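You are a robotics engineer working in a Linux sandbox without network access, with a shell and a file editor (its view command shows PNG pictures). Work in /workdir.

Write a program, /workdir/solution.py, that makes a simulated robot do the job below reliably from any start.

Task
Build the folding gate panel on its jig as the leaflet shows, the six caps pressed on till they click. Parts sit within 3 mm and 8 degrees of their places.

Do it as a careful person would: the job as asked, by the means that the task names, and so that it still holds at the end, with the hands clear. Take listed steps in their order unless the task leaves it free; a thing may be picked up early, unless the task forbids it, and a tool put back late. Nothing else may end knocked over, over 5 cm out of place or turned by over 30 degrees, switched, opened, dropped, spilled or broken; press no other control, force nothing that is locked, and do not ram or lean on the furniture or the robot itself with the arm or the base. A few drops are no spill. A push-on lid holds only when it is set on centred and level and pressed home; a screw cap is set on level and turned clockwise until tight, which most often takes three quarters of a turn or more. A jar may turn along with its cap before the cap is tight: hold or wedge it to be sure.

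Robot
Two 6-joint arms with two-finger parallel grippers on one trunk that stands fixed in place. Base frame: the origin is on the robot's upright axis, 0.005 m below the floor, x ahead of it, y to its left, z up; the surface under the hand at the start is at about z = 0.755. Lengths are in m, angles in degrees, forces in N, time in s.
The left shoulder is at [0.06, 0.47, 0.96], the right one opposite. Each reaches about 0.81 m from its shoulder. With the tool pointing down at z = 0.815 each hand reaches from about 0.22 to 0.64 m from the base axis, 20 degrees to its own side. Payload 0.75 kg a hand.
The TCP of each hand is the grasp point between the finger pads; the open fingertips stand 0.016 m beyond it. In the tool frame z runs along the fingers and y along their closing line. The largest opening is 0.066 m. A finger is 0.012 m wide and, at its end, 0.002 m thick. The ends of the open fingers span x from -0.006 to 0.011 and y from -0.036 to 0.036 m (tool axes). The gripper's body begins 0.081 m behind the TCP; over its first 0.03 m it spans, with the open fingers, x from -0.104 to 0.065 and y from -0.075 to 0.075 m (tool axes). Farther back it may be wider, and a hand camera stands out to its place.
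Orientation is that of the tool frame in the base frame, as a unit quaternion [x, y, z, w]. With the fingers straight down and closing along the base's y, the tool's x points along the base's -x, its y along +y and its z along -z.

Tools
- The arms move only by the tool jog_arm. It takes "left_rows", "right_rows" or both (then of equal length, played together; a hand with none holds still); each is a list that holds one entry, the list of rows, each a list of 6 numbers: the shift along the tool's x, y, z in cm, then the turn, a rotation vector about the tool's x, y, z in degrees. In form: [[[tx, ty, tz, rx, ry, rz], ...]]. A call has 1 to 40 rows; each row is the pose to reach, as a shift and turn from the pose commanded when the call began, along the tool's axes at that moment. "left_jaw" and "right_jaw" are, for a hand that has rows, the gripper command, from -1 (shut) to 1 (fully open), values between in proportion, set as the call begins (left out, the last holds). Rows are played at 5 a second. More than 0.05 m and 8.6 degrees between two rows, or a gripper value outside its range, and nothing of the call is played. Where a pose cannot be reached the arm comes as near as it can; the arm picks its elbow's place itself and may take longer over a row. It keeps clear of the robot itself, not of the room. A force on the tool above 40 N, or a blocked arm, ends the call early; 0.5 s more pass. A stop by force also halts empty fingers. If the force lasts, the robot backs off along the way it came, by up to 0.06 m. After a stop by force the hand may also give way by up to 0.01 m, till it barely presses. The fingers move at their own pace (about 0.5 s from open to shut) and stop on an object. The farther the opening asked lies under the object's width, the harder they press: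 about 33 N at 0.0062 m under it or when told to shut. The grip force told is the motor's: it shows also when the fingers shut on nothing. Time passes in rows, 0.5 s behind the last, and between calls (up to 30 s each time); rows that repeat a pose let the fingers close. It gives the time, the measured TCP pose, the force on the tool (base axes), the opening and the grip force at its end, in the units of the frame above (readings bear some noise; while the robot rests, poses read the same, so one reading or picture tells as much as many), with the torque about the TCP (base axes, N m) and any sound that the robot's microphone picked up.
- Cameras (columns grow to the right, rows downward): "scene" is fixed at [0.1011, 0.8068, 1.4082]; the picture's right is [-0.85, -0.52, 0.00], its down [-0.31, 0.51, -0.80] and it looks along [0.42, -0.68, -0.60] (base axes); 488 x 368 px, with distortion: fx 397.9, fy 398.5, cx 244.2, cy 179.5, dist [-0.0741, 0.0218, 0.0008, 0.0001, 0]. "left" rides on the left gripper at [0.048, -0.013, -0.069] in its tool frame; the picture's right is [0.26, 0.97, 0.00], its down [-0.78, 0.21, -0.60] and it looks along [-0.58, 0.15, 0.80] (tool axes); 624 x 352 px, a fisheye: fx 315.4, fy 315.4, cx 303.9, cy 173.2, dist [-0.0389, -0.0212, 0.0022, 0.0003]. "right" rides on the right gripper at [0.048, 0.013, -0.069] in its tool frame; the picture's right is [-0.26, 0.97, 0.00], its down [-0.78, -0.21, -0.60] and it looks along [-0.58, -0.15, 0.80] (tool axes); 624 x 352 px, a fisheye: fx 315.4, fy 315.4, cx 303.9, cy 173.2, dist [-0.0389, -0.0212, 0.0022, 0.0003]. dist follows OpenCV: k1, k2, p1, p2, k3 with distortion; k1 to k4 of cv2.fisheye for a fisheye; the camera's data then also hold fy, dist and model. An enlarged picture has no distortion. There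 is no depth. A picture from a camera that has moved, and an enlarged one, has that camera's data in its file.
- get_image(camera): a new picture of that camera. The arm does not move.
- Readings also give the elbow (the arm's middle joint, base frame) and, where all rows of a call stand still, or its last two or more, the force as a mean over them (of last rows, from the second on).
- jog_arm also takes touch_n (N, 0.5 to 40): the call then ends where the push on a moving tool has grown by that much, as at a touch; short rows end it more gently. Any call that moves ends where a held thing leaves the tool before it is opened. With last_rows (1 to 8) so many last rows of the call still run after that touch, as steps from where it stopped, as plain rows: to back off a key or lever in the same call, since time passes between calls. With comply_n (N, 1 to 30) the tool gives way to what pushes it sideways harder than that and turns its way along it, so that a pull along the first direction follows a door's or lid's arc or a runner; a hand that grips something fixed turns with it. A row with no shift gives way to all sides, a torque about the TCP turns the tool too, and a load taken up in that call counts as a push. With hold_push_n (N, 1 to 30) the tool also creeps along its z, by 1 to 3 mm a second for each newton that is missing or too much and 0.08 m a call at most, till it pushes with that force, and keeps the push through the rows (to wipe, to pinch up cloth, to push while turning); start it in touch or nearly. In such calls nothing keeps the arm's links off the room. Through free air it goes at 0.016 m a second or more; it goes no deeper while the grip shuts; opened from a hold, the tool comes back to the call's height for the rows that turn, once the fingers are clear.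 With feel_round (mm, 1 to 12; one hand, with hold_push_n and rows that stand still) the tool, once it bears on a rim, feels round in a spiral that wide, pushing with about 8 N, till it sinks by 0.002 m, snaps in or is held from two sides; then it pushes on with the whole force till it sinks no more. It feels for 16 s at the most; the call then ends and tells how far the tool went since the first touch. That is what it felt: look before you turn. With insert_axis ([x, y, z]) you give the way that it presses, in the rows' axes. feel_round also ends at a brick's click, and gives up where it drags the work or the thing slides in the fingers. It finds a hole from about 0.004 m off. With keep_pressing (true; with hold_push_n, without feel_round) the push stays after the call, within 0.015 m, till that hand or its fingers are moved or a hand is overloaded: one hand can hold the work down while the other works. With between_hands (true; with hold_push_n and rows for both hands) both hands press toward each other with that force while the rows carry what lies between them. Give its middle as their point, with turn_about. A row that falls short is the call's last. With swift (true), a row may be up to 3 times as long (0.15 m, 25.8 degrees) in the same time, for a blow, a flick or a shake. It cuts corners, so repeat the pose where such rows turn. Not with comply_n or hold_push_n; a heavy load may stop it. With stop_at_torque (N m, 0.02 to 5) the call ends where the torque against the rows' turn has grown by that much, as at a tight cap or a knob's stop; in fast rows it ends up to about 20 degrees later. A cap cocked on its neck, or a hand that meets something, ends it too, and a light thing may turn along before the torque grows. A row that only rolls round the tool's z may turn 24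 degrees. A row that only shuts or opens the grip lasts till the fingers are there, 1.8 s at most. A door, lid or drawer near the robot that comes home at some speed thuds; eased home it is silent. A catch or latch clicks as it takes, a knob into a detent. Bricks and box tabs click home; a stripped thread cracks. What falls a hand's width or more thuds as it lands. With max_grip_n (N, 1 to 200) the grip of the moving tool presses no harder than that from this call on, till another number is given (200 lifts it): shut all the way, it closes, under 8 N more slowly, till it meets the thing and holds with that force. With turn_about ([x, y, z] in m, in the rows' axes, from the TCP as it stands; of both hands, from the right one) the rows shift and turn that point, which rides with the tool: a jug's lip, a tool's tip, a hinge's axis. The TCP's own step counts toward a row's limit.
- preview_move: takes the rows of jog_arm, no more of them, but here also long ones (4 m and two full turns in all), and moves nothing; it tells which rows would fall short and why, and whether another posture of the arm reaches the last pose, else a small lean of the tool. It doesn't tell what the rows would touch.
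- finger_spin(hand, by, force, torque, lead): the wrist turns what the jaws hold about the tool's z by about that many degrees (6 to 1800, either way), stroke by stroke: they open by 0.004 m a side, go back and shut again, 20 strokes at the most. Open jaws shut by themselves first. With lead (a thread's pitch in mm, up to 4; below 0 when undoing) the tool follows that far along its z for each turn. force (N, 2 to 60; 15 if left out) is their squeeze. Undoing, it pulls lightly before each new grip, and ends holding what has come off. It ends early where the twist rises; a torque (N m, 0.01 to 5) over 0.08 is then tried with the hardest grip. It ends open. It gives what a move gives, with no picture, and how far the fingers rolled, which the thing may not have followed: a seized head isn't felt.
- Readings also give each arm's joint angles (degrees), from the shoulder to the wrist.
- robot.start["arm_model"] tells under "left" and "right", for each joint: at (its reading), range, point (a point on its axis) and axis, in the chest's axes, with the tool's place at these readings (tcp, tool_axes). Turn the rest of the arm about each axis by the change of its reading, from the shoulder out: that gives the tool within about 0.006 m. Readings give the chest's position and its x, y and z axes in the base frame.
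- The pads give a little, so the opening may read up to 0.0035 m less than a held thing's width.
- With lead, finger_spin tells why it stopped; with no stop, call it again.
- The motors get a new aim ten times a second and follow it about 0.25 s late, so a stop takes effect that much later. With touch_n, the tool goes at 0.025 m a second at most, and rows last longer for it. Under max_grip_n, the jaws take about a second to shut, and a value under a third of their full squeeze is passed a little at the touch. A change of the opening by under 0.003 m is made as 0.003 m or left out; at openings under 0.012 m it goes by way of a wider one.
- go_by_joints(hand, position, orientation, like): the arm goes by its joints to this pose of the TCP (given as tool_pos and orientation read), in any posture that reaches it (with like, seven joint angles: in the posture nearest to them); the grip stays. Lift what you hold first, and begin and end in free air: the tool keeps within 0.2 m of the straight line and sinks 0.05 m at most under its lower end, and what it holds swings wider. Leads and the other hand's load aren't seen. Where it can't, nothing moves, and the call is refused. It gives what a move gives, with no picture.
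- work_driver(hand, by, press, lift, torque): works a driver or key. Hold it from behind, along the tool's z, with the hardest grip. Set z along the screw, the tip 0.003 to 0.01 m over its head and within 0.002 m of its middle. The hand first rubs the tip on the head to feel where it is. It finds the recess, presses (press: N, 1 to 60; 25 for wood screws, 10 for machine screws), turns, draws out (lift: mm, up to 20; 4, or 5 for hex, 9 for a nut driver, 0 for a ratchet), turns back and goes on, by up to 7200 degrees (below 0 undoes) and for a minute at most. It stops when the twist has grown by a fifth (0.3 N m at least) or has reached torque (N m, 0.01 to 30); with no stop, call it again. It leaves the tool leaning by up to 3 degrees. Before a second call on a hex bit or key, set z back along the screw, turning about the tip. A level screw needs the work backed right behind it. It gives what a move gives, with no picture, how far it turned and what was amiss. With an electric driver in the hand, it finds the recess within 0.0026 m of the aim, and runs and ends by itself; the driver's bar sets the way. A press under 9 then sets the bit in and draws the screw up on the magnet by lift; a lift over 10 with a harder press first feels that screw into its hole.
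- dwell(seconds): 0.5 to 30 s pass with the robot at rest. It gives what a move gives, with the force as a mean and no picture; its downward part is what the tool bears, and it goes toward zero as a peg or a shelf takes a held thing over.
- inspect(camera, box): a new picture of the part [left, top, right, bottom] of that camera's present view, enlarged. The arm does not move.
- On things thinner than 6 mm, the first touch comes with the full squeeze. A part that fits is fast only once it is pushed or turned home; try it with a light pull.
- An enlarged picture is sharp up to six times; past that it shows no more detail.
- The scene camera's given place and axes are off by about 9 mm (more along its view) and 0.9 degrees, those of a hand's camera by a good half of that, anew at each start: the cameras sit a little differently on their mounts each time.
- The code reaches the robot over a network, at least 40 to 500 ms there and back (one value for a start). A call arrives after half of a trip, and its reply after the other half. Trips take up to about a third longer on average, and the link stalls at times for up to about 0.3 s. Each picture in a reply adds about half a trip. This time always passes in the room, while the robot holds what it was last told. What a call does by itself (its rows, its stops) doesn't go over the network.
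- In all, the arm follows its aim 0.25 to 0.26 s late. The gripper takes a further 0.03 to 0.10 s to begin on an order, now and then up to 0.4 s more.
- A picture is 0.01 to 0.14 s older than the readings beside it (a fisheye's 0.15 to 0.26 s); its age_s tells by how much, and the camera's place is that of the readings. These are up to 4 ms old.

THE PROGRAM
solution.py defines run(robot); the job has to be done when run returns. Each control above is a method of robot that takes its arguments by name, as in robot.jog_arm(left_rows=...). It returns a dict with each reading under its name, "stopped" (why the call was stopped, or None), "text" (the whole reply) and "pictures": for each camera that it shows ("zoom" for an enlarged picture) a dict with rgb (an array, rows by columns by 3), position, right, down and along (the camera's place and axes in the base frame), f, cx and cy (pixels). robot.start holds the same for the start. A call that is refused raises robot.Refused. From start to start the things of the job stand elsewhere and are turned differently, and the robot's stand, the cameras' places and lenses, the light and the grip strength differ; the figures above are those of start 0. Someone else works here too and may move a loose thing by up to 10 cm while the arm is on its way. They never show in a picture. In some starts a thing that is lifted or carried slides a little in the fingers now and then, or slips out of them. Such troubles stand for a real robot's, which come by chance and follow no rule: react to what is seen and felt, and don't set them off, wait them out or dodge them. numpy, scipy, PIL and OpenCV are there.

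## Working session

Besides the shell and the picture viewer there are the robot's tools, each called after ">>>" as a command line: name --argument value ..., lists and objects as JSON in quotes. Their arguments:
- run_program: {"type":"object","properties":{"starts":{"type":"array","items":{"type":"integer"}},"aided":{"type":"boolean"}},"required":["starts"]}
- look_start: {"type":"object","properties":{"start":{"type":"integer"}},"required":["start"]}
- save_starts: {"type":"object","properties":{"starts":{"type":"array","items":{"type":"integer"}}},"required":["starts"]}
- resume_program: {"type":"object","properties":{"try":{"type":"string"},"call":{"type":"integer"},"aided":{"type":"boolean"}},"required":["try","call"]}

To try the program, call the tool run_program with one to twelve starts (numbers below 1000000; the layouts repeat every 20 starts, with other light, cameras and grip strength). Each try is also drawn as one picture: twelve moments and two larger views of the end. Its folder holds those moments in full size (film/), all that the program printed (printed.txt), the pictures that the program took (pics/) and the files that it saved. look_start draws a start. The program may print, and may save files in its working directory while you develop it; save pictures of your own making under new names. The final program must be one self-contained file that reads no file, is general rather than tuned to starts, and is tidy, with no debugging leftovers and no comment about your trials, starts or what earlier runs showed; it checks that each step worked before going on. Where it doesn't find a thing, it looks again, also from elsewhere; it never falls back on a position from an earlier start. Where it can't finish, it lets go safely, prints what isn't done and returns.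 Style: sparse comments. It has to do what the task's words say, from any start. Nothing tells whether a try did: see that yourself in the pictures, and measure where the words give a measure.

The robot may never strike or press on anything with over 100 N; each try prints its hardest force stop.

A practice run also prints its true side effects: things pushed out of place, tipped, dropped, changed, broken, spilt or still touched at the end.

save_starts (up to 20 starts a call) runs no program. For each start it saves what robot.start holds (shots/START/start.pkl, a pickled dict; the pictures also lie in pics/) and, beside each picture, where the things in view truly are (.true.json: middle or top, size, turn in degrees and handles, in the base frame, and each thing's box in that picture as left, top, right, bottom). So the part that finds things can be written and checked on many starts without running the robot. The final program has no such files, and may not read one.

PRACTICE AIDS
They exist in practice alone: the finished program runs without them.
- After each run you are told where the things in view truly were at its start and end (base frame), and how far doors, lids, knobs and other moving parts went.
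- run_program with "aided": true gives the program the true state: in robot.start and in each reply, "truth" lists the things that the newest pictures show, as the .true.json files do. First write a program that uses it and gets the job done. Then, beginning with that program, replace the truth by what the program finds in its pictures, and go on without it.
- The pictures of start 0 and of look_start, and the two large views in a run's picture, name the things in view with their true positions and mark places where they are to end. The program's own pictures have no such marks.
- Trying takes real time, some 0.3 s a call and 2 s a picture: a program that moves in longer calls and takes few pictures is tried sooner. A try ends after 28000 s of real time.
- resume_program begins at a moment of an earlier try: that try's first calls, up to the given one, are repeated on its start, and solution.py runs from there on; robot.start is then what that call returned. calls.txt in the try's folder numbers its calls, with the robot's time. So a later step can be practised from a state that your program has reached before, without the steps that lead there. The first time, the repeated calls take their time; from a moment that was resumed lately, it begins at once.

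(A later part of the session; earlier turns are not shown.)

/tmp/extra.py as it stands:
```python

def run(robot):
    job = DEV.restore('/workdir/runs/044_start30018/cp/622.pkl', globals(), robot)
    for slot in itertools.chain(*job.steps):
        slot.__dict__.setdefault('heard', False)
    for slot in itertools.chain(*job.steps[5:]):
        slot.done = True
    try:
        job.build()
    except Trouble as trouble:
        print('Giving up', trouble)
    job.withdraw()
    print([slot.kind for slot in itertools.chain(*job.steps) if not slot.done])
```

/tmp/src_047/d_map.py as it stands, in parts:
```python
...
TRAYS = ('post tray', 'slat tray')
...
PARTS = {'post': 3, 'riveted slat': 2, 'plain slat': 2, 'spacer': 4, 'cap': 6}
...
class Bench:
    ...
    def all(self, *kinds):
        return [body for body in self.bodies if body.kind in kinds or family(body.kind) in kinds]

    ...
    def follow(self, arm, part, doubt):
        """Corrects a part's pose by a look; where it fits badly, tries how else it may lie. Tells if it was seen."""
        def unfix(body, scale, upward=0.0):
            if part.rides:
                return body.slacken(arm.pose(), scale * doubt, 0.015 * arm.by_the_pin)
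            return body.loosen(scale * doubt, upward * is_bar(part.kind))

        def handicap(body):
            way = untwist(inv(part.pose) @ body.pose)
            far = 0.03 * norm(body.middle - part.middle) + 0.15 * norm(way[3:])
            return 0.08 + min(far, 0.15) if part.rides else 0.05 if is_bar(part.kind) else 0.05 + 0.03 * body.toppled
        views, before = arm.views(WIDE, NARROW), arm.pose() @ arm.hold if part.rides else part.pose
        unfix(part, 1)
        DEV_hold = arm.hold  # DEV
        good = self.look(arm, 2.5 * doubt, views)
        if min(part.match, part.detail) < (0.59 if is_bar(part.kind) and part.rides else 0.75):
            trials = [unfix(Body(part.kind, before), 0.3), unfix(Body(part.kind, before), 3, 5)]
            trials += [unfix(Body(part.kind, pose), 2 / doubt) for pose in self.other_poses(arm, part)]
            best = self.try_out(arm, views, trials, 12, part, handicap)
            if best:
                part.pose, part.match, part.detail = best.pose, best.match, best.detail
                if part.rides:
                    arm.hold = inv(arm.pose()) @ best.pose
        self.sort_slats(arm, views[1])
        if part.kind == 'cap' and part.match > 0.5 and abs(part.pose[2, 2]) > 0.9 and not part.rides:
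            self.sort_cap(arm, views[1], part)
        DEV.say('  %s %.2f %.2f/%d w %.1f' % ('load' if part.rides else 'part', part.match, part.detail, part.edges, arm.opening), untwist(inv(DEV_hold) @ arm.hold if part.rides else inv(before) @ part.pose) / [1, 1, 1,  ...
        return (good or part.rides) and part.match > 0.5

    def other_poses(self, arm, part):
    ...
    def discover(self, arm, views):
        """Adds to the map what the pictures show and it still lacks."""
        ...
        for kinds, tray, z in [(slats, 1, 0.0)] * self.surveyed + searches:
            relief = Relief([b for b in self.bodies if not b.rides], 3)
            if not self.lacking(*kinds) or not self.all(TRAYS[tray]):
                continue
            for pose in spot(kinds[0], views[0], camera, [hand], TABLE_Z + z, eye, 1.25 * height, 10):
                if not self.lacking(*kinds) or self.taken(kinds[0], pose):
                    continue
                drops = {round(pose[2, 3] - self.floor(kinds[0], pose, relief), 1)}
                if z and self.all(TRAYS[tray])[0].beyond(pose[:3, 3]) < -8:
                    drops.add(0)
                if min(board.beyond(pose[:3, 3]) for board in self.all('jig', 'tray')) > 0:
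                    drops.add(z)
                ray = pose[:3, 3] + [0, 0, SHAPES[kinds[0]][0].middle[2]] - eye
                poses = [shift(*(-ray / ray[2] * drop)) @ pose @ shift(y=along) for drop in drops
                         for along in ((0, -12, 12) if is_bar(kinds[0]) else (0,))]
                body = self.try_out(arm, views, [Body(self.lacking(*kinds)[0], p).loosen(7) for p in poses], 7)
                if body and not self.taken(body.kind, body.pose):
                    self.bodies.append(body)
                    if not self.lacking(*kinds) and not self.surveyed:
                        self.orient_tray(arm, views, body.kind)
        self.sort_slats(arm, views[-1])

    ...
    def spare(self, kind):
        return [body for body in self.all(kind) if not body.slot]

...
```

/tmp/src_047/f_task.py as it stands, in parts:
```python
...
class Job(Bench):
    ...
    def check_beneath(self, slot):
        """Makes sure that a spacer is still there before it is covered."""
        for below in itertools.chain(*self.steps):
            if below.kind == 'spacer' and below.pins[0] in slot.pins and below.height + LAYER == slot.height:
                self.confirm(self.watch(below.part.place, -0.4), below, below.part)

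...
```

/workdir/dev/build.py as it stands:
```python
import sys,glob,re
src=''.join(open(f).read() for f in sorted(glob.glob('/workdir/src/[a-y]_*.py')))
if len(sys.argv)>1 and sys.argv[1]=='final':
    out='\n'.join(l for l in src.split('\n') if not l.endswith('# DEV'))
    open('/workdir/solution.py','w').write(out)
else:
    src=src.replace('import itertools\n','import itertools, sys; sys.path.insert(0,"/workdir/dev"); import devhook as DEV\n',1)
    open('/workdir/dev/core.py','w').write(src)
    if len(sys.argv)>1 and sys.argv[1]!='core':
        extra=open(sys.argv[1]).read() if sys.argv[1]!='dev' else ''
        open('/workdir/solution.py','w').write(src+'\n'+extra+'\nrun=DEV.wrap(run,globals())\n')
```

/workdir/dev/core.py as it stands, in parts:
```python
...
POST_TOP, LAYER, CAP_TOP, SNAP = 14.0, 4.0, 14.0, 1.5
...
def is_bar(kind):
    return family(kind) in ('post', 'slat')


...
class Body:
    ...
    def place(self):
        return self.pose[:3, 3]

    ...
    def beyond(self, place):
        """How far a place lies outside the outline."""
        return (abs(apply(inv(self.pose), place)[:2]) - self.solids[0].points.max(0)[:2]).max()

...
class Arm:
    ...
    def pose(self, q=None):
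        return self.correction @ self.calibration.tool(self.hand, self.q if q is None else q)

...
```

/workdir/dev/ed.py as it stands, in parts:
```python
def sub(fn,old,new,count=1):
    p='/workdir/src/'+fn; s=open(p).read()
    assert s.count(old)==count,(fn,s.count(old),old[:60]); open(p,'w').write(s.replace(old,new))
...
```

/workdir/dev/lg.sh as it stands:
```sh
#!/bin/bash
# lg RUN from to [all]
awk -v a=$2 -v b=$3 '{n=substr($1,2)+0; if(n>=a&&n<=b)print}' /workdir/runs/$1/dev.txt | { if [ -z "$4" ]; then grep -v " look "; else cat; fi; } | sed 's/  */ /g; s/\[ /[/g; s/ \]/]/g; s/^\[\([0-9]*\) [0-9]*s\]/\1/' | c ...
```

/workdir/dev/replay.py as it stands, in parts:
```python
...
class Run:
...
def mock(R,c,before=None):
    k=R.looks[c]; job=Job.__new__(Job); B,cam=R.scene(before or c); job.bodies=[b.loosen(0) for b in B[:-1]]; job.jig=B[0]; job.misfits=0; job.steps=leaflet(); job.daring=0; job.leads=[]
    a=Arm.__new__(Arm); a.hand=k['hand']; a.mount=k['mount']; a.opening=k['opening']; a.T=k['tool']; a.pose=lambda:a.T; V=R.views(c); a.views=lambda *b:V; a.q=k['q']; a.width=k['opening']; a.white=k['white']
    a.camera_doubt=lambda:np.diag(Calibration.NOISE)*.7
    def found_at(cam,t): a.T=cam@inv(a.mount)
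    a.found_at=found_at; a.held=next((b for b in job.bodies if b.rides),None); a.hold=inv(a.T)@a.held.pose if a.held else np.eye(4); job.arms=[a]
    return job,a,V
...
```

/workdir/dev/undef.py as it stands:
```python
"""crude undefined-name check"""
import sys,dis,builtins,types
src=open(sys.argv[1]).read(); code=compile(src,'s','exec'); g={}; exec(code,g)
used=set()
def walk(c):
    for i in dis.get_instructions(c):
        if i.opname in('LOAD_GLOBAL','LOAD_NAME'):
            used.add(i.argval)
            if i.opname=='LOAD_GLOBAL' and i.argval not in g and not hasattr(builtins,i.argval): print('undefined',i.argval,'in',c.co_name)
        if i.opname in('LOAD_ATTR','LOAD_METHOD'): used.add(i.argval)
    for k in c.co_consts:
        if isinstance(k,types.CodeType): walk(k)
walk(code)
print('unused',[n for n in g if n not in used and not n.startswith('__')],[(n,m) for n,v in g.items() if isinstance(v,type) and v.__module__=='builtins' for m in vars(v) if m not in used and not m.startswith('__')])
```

```bash
cd /workdir && python - <<'E'
import sys; sys.path.insert(0,'dev')
from ed import *
sub('d_map.py',"""        return (good or part.rides) and part.match > 0.5
""","""        # The long sides of a bar fit wherever it lies along them, so its ends have to count too.
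        return (good or part.rides) and part.match > 0.5 and part.quality > 0.35 * is_bar(part.kind)
""")
sub('d_map.py',"""                if z and self.all(TRAYS[tray])[0].beyond(pose[:3, 3]) < -8:""","""                if z and self.all(TRAYS[tray])[0].beyond(pose[:3, 3]) < (8 if is_bar(kinds[0]) else -8):""")
sub('d_map.py',"""for along in ((0, -12, 12) if is_bar(kinds[0]) else (0,))]""","""for along in (sorted(range(-60, 61, 12), key=abs) if is_bar(kinds[0]) else [0])]""")
sub('f_task.py',"""            if below.kind == 'spacer' and below.pins[0] in slot.pins and below.height + LAYER == slot.height:
""","""            if (below.kind == 'spacer' and below.pins[0] in slot.pins and below.height + LAYER == slot.height
                    and all(part.beyond(below.part.place) > 8 for part in self.spare(slot.kind))):
""")
E
python dev/build.py core
cat > /tmp/disc.py <<'E'
import sys,glob,time; sys.path.insert(0,'/workdir/dev')
from replay import *
for d in sorted(glob.glob('/workdir/runs/047_*')):
    R=Run(d.split('/')[-1])
    for c in [c for c in sorted(R.looks) if c<30 and any(cc==c and n=='try' and k['kind'] in PARTS for cc,n,k in R.E)]:
        job,a,V=mock(R,c); job.surveyed=False; n0=len(job.bodies); DEV.say=lambda *a:None
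        t=time.process_time(); job.discover(a,V)
        print(d[-9:],c,'%.1fs'%(time.process_time()-t),[(b.kind[:4],*b.place.round().astype(int).tolist(),round(float(b.match),2),round(float(b.detail),2)) for b in job.bodies[n0:] if is_bar(b.kind)])
E
python /tmp/disc.py | cut -c1-230
```

```text
tart30013 11 4.9s [('plai', 544, -270, 776, 0.96, 0.8), ('rive', 539, -229, 776, 0.91, 0.55), ('rive', 548, -311, 776, 0.97, 0.87), ('plai', 542, -181, 766, 0.9, 0.24)]
tart30013 20 2.0s [('post', 480, 363, 766, 0.96, 0.69), ('post', 498, 319, 766, 0.85, 0.82), ('post', 463, 408, 766, 0.94, 0.83)]
tart30013 23 0.4s []
tart30013 27 0.3s []
tart30015 11 3.2s [('plai', 438, -321, 776, 0.97, 0.77), ('plai', 435, -239, 776, 0.92, 0.7), ('rive', 436, -280, 776, 0.97, 0.84), ('rive', 439, -362, 776, 0.99, 0.84)]
tart30015 20 3.3s [('post', 474, 279, 766, 0.99, 0.95), ('post', 462, 326, 766, 1.0, 0.98), ('post', 451, 372, 766, 0.66, 0.74)]
tart30015 24 0.3s []
tart30015 27 0.4s []
tart40019 11 4.8s [('plai', 547, -277, 776, 0.98, 0.79), ('rive', 546, -236, 776, 0.87, 0.69), ('rive', 549, -318, 776, 1.0, 0.94), ('plai', 552, -189, 766, 0.85, 0.3)]
tart40019 14 4.0s []
tart40019 23 2.0s [('post', 518, 343, 766, 0.97, 0.73), ('post', 529, 297, 766, 0.86, 0.81), ('post', 507, 390, 766, 0.85, 0.68)]
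tart40019 26 0.3s []
tart50000 11 4.7s [('plai', 570, -229, 776, 0.96, 0.81), ('rive', 564, -188, 776, 0.83, 0.69), ('rive', 577, -270, 776, 0.98, 0.89), ('plai', 557, -148, 776, 0.7, 0.61)]
tart50000 14 3.5s []
tart50000 17 2.8s []
tart50000 26 2.3s [('post', 486, 421, 766, 0.98, 0.81), ('post', 509, 379, 766, 0.87, 0.88), ('post', 462, 463, 766, 0.94, 0.76)]
tart50000 29 0.7s []
tart50002 11 6.0s [('plai', 444, -396, 776, 0.96, 0.88), ('plai', 470, -318, 776, 0.94, 0.74), ('rive', 457, -357, 776, 0.95, 0.8), ('rive', 432, -435, 776, 0.97, 0.89)]
tart50002 14 3.3s []
tart50002 17 2.9s []
tart50002 26 2.0s [('post', 560, 249, 766, 0.97, 0.96), ('post', 552, 201, 766, 0.94, 0.84), ('post', 567, 296, 766, 0.96, 0.89)]
tart50002 29 0.3s []
tart50003 11 3.3s [('plai', 440, -301, 776, 0.92, 0.76), ('rive', 444, -342, 776, 0.93, 0.75), ('rive', 437, -260, 776, 0.95, 0.84), ('plai', 434, -219, 776, 0.91, 0.73)]
tart50003 20 3.0s [('post', 386, 296, 766, 1.0, 0.92), ('post', 398, 343, 766, 0.93, 0.52), ('post', 407, 390, 766, 0.71, 0.74)]
tart50004 11 7.1s [('plai', 391, -302, 776, 0.97, 0.81), ('rive', 385, -343, 776, 0.98, 0.86), ('plai', 378, -383, 776, 0.95, 0.69), ('rive', 372, -424, 776, 0.98, 0.87)]
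tart50004 14 2.7s []
tart50004 23 1.7s [('post', 492, 192, 766, 0.97, 0.85), ('post', 513, 235, 766, 0.87, 0.82), ('post', 534, 278, 766, 1.0, 0.95)]
tart50004 26 0.0s []
tart50010 11 4.8s [('plai', 524, -278, 776, 0.98, 0.79), ('rive', 525, -319, 776, 0.94, 0.67), ('rive', 523, -237, 776, 0.92, 0.96), ('plai', 531, -190, 766, 0.74, 0.3)]
tart50010 14 5.8s []
tart50010 17 5.7s []
tart50010 26 4.7s [('post', 543, 377, 766, 0.95, 0.89), ('post', 529, 331, 766, 0.95, 0.72), ('post', 550, 421, 775, 0.94, 0.6)]
tart50010 29 1.3s []
tart50011 11 3.5s [('rive', 476, -263, 776, 0.94, 0.79), ('plai', 467, -223, 776, 0.92, 0.79), ('plai', 449, -143, 776, 0.91, 0.73), ('rive', 458, -183, 776, 0.94, 0.77)]
tart50011 20 3.9s [('post', 329, 375, 766, 0.99, 0.87), ('post', 339, 328, 766, 0.98, 0.94), ('post', 319, 423, 766, 0.98, 0.88)]
tart50011 24 0.3s []
tart50011 27 0.3s []
tart50012 19 6.9s [('plai', 474, -352, 776, 0.92, 0.66), ('rive', 471, -393, 776, 0.93, 0.53), ('rive', 477, -311, 776, 0.95, 0.72), ('plai', 480, -270, 776, 0.91, 0.49)]
tart50012 22 2.9s []
tart50012 25 3.2s []
tart50017 11 6.8s [('plai', 447, -287, 776, 0.9, 0.71), ('rive', 445, -328, 776, 0.92, 0.75), ('plai', 443, -369, 776, 0.91, 0.68), ('rive', 441, -410, 776, 0.95, 0.81)]
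tart50017 14 2.8s []
tart50017 17 3.0s []
tart50017 26 1.9s [('post', 479, 254, 766, 0.96, 0.72), ('post', 486, 207, 766, 0.83, 0.84), ('post', 472, 301, 766, 0.94, 0.86)]
tart50017 29 0.3s []
tart50018 11 4.6s [('plai', 453, -316, 776, 0.98, 0.82), ('rive', 452, -275, 776, 0.83, 0.72), ('rive', 455, -357, 776, 0.97, 0.89), ('plai', 450, -234, 776, 0.72, 0.61)]
tart50018 14 3.7s []
tart50018 17 2.8s []
tart50018 26 2.2s [('post', 457, 345, 766, 0.96, 0.71), ('post', 470, 299, 766, 0.87, 0.81), ('post', 444, 391, 766, 0.85, 0.63)]
tart50018 29 0.7s []
```

```bash
cd /workdir && bash dev/lg.sh 047_start30013 0 2000 | grep -A8 "PLAN plain" | grep "PLAN\|part\|retry\|load" | cut -c1-150; ls runs/047_start50010/cp | sort -n | tr '\n' ' '; cat dev/resume_extra.py
```

```text
377 PLAN plain slat right tilt 40 off -21 cost 8.87 
386 retry 0.73 0.17 0.96 0.7 1 [-3.78 -0.32 10.39]
386 part 0.96 0.70/291 w 50.2 [-5.18 8.14 10.39 0.16 0. 0.01]
389 retry 0.95 0.73 0.96 0.74 1 [-0.04 -0.01 0.12]
389 part 0.95 0.73/372 w 28.2 [0.25 0.75 -0. 0. 0. 0.03]
419 PLAN plain slat right tilt 35 off -8 cost 12.4 
426 part 0.97 0.88/323 w 50.2 [1.16 0.2 0. 0. 0. 0.02]
429 part 0.96 0.77/352 w 28.2 [0.09 0.11 0. 0. 0. 0.04]
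439 load 0.99 0.95/303 w 15.1 [-0.07 0.25 0.13 0.13 -0.04 -0.01]
443 load 0.92 0.89/273 w 15.1 [-0.02 0.02 0.12 -0.06 -0.05 0.02]
446 load 0.90 0.76/244 w 15.1 [-0.01 0. -0.14 0.02 -0.01 0.]
26.pkl 52.pkl 87.pkl 126.pkl 158.pkl 193.pkl 227.pkl 260.pkl 300.pkl 330.pkl 370.pkl 408.pkl 458.pkl 474.pkl 491.pkl 511.pkl 531.pkl 551.pkl 571.pkl 591.pkl 611.pkl 631.pkl 651.pkl 671.pkl 691.pkl 711.pkl 731.pkl 751.pkl 755.pkl 773.pkl 792.pkl 796.pkl 814.pkl import sys
RUN,CP,STEPS=sys.argv[1],sys.argv[2],int(sys.argv[3]) if len(sys.argv)>3 else 6
open('/tmp/extra.py','w').write(f'''
def run(robot):
    job = DEV.restore('/workdir/runs/{RUN}/cp/{CP}.pkl', globals(), robot)
    for slot in itertools.chain(*job.steps):
        slot.__dict__.setdefault('heard', False)
    for slot in itertools.chain(*job.steps[{STEPS}:]):
        slot.done = True
    try:
        job.build()
    except Trouble as trouble:
        print('Giving up', trouble)
    job.withdraw()
    print([slot.kind for slot in itertools.chain(*job.steps) if not slot.done])
''')
import subprocess; subprocess.run(['python','/workdir/dev/build.py','/tmp/extra.py'])
```

```bash
cd /workdir && python dev/resume_extra.py 047_start50010 458 4 && tail -5 solution.py
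```

```text
        print('Giving up', trouble)
    job.withdraw()
    print([slot.kind for slot in itertools.chain(*job.steps) if not slot.done])

run=DEV.wrap(run,globals())
```

>>> resume_program --try "047_start50010" --call 458 --aided true

```text
start 50010: the program ran to its end; ended at 997 s after 57 calls; force stops 0; side effects: none; picture: runs/048_start50010/film.png
truly, at the start (base frame, m): gate jig middle [0.539, 0.031, 0.764], turned -86.0 degrees; gate post middle [0.513, 0.35, 0.78], turned -105.0 degrees; gate post middle [0.526, 0.396, 0.78], turned -105.0 degrees; gate post middle [0.538, 0.442, 0.78], turned -105.0 degrees; riveted slat middle [0.537, -0.218, 0.78], turned -86.0 degrees; plain slat middle [0.534, -0.178, 0.777], turned -86.0 degrees; riveted slat middle [0.543, -0.3, 0.78], turned -86.0 degrees; plain slat middle [0.54, -0.259, 0.777], turned -86.0 degrees; brass spacer middle [0.411, 0.315, 0.776], turned -105.0 degrees; brass spacer middle [0.469, 0.299, 0.776], turned -105.0 degrees; brass spacer middle [0.527, 0.284, 0.776], turned -105.0 degrees; brass spacer middle [0.585, 0.268, 0.776], turned -105.0 degrees; press cap middle [0.404, -0.293, 0.761], turned 97.0 degrees; press cap middle [0.484, -0.361, 0.772], turned 4.0 degrees; press cap middle [0.601, -0.371, 0.772], turned -147.0 degrees; press cap middle [0.534, -0.36, 0.772], turned 32.0 degrees
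truly, at the end (base frame, m): gate jig middle [0.539, 0.031, 0.764], turned -86.0 degrees; gate post middle [0.53, 0.156, 0.783], turned 94.0 degrees; gate post middle [0.539, 0.032, 0.783], turned -86.0 degrees; gate post middle [0.548, -0.093, 0.783], turned -86.0 degrees; riveted slat middle [0.534, 0.094, 0.787], turned 58.0 degrees; plain slat middle [0.544, -0.031, 0.788], turned -50.0 degrees; riveted slat middle [0.544, -0.031, 0.787], turned 58.0 degrees; plain slat middle [0.534, 0.094, 0.788], turned -50.0 degrees; brass spacer middle [0.463, -0.099, 0.784], turned 87.0 degrees; brass spacer middle [0.469, 0.299, 0.776], turned -105.0 degrees; brass spacer middle [0.585, 0.268, 0.776], turned -105.0 degrees; press cap middle [0.404, -0.293, 0.761], turned 97.0 degrees; press cap middle [0.484, -0.361, 0.772], turned 4.0 degrees; press cap middle [0.601, -0.371, 0.772], turned -147.0 degrees; press cap middle [0.534, -0.36, 0.772], turned 32.0 degrees; press cap middle [0.409, -0.362, 0.761], turned -25.0 degrees
Trying again: the fingers missed the plain slat.
[]
real 208 s cpu 10 s
```

```bash
cd /workdir && bash dev/lg.sh 048_start50010 0 60 | cut -c1-150; for r in 50002 50017; do echo == $r; bash dev/lg.sh 047_start$r 0 2000 | grep -B12 -A4 "TROUBLE\|STOPPED" | cut -c1-150; done
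```

```text
0 PLAN plain slat right tilt 40 off 27 cost 7.9 
3 retry 0.80 0.48 0.8 0.55 0 [0.35 0.27 0.]
3 part 0.80 0.48/206 w 50.2 [-0.36 -3. 0. 0. 0. -0.1]
6 retry 0.67 0.14 0.69 0.15 1 [1.87 1.18 5.98]
6 part 0.67 0.14/218 w 28.2 [0.07 -1.7 0. 0. 0. 0.17]
9 TAKE miss [-0.15 0.5 -0.29] push 0.71 lift 0.0
10 TROUBLE the fingers missed the plain slat
18 PLAN plain slat right tilt 27 off -21 cost 6.64 
21 PUT 0.56 0.51/50 col 0.92 [0.59 -0.3]
24 retry 0.65 0.39 0.85 0.7 1 [-8.05 -3.99 -1.36]
24 part 0.85 0.70/294 w 50.0 [0.03 7.03 -1.34 -6.83 0. -1.02]
27 retry 0.81 0.53 0.8 0.5 1 [-0.16 -0.11 0.4]
27 part 0.81 0.53/331 w 28.0 [-0.1 0.06 0.01 -0. 0. -0.03]
30 TAKE miss [0.92 0.24 -0.15] push -0.64 lift 0.0
34 retry 0.70 0.47 0.7 0.47 1 [0.41 0.39 -1.05]
34 load 0.70 0.47/356 w 15.4 [0.23 -0.23 0.01 0.19 -0.11 -0.2]
37 retry 0.74 0.55 0.74 0.58 1 [-0.06 -0.04 -0.05]
37 load 0.74 0.55/308 w 15.4 [0.02 0.06 0.02 -0.01 -0.12 -0.02]
37 guides [-124.3 -0.3] [0.39 0.53]
40 retry 0.68 0.45 0.69 0.43 0 [-0.88 -0.68 -0.34]
40 load 0.68 0.45/315 w 15.4 [0.03 0.97 0.22 -0.54 -0.03 0.04]
44 SETTLED [0.4 0.2 -0.18 0.57 -0.03 -0.15] play 0.47
45 DOWN 11.2 [0.62 0.68 -0.56 0.54 0.79 -0.8] push -0.28
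46 DOWN 5.0 [0.71 0.04 1.97 0.21 0.68 3.44] push -2.43
47 DOWN 5.0 [0.8 0.26 1.39 0.54 0.58 2.81] push 0.79
49 retry 0.72 0.38 0.76 0.58 1 [-0.14 -0.04 -0.68]
49 load 0.76 0.58/293 w 15.4 [0.02 -0.31 -0.45 -0.83 -0.18 -0.07]
49 SEEN [0.65 0.22 -5.79 0.57 0.31 -7.36]
50 DOWN 0.7 [1.17 1.05 5.05 1.23 0.97 4.17] push 3.49
55 PUT 0.89 0.61/241 col 0.56 [0.57 -0.13 0.44 -0.13]
55 retry 0.89 0.61 0.81 0.21 1 [-0.1 -0.54 6.5]
55 DONE plain slat ((-1, 1), (0, -1))
== 50002
916 PRESS [0.24 -1.12 -4.08] [0.9 0.51 31.2]
922 PUT 0.99 0.97/129 col 0.80 [-0.07 -0.12]
922 DONE cap ((0, 1),)
922 PLAN press right tilt 20 cost 0.4
925 PUT 0.93 0.79/106 col 0.82 [-0.08 -0.01]
928 DOWN 0.0 [0.27 -0.42 0.11] push 0.06
929 DOWN -2.5 [1.16 0.28 -0.01] push 3.32
930 PRESS [1.17 0.22 -0.56] [-10.54 -7.18 11.79]
931 PRESS [0.58 -0.38 -0.8] [1.77 0.35 17.39]
932 PRESS [1.15 -0.88 -1.24] [4.02 2.35 22.15]
933 PRESS [1.05 -0.99 -1.16] [-3.85 -1.93 26.46]
934 PRESS [0.94 -1.18 -1.25] [0.89 0.54 32.28]
935 STOPPED stopped in row 5 (right hand): the force on the tool passed its limit at 40 N (the readings are from after the stop); 
935 SOUND heard snap
== 50017
877 SEEN [0.76 0.59 -6.37]
878 DOWN 1.0 [1.34 0.71 0.96] push 2.14
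879 PRESS [0.33 0.15 -0.12] [2.1 0.78 8.94]
880 PRESS [0.5 0.31 -0.29] [-4.59 -4.69 14.03]
881 PRESS [0.49 0.27 -0.37] [3.59 2.52 18.99]
882 PRESS [0.56 0.12 -0.5] [5.13 4.52 21.46]
883 SOUND heard snap
883 PRESS [0.58 0.13 -1.49] [-1.7 -0.92 24.89]
887 DONE cap ((0, 1),)
887 PLAN cap right tilt 27 off 3 cost 6.28 
890 retry 0.67 0.41 0.88 0.84 6 [0.26 -1.12 0.8]
890 part 0.88 0.84/94 w 50.2 [-0.25 -7.3 7.8 -66.46 71.05 66.46]
890 TROUBLE the cap lies another way round
890 PLAN cap right tilt 180 off -2 cost 24.77 rest [-227.58 -83.53 18.3 1.93]
893 retry 0.77 0.75 0.8 0.79 12 [-0.65 -0.39 0.]
893 part 0.77 0.75/104 w 50.2 [0. -0.09 1.22 0.51 0. -0.]
896 retry 0.61 0.53 0.89 0.84 6 [-1.7 -0.25 0.]
896 part 0.89 0.84/150 w 22.2 [0. -5.05 6.43 -90.87 -0. 0.]
896 TROUBLE the cap lies another way round
899 PLAN shift slat tray 1.39 [-11.51 33.92 0.17] by [30. 60. 10.5]
902 jig 0.27 0.25 -> 0.66 0.41 [-4.27 2.81 0.01]
908 DRAG [-2.96 -4.82 -0.94] 9.7
909 DRAG [0.37 -2.19 -1.07] 9.7
909 DRAG [0.37 -2.19 -1.07] 9.7
918 PLAN cap right tilt 27 off 3 cost 6.1 
921 retry 0.73 0.61 1.0 0.98 8 [-0.45 0.04 0.8]
921 part 1.00 0.98/94 w 49.7 [7.1 -0.54 7.8 -124.62 5.65 124.62]
921 TROUBLE the cap lies another way round
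921 PLAN cap right tilt 70 off 2 cost 19.35 rest [-329.36 -55.92 13.5 -0.37]
924 part 1.00 0.99/123 w 49.7 [-0. -0.04 -0.1 -1.52 0. 0.]
927 part 0.99 0.96/151 w 27.7 [-0. 0.13 0.05 0.97 -0. -0.]
929 TAKE miss [-3.16 -0.82 -0.49] push 7.8 lift 0.0
934 TAKE miss [-4.26 -0.77 -0.48] push 7.01 lift 0.0
940 TAKE miss [-3.17 -1.02 -0.45] push 7.84 lift 0.0
940 TROUBLE the fingers do not get round the cap
943 PLAN cap right tilt 130 off 1 cost 22.43 rest [-300.07 12.25 18.3 0.52]
947 retry 0.77 0.75 0.79 0.75 2 [-0.04 0.13 -0.8]
947 part 0.77 0.75/97 w 49.7 [-0. -0.95 -0.19 -0.83 -0. 0.]
950 retry 0.73 0.66 0.77 0.76 6 [-0.57 0.34 0.]
```

```bash
cd /workdir && python dev/build.py dev && python dev/undef.py solution.py; rm -rf /tmp/src_049; cp -r src /tmp/src_049
```

```text
unused [] []
```

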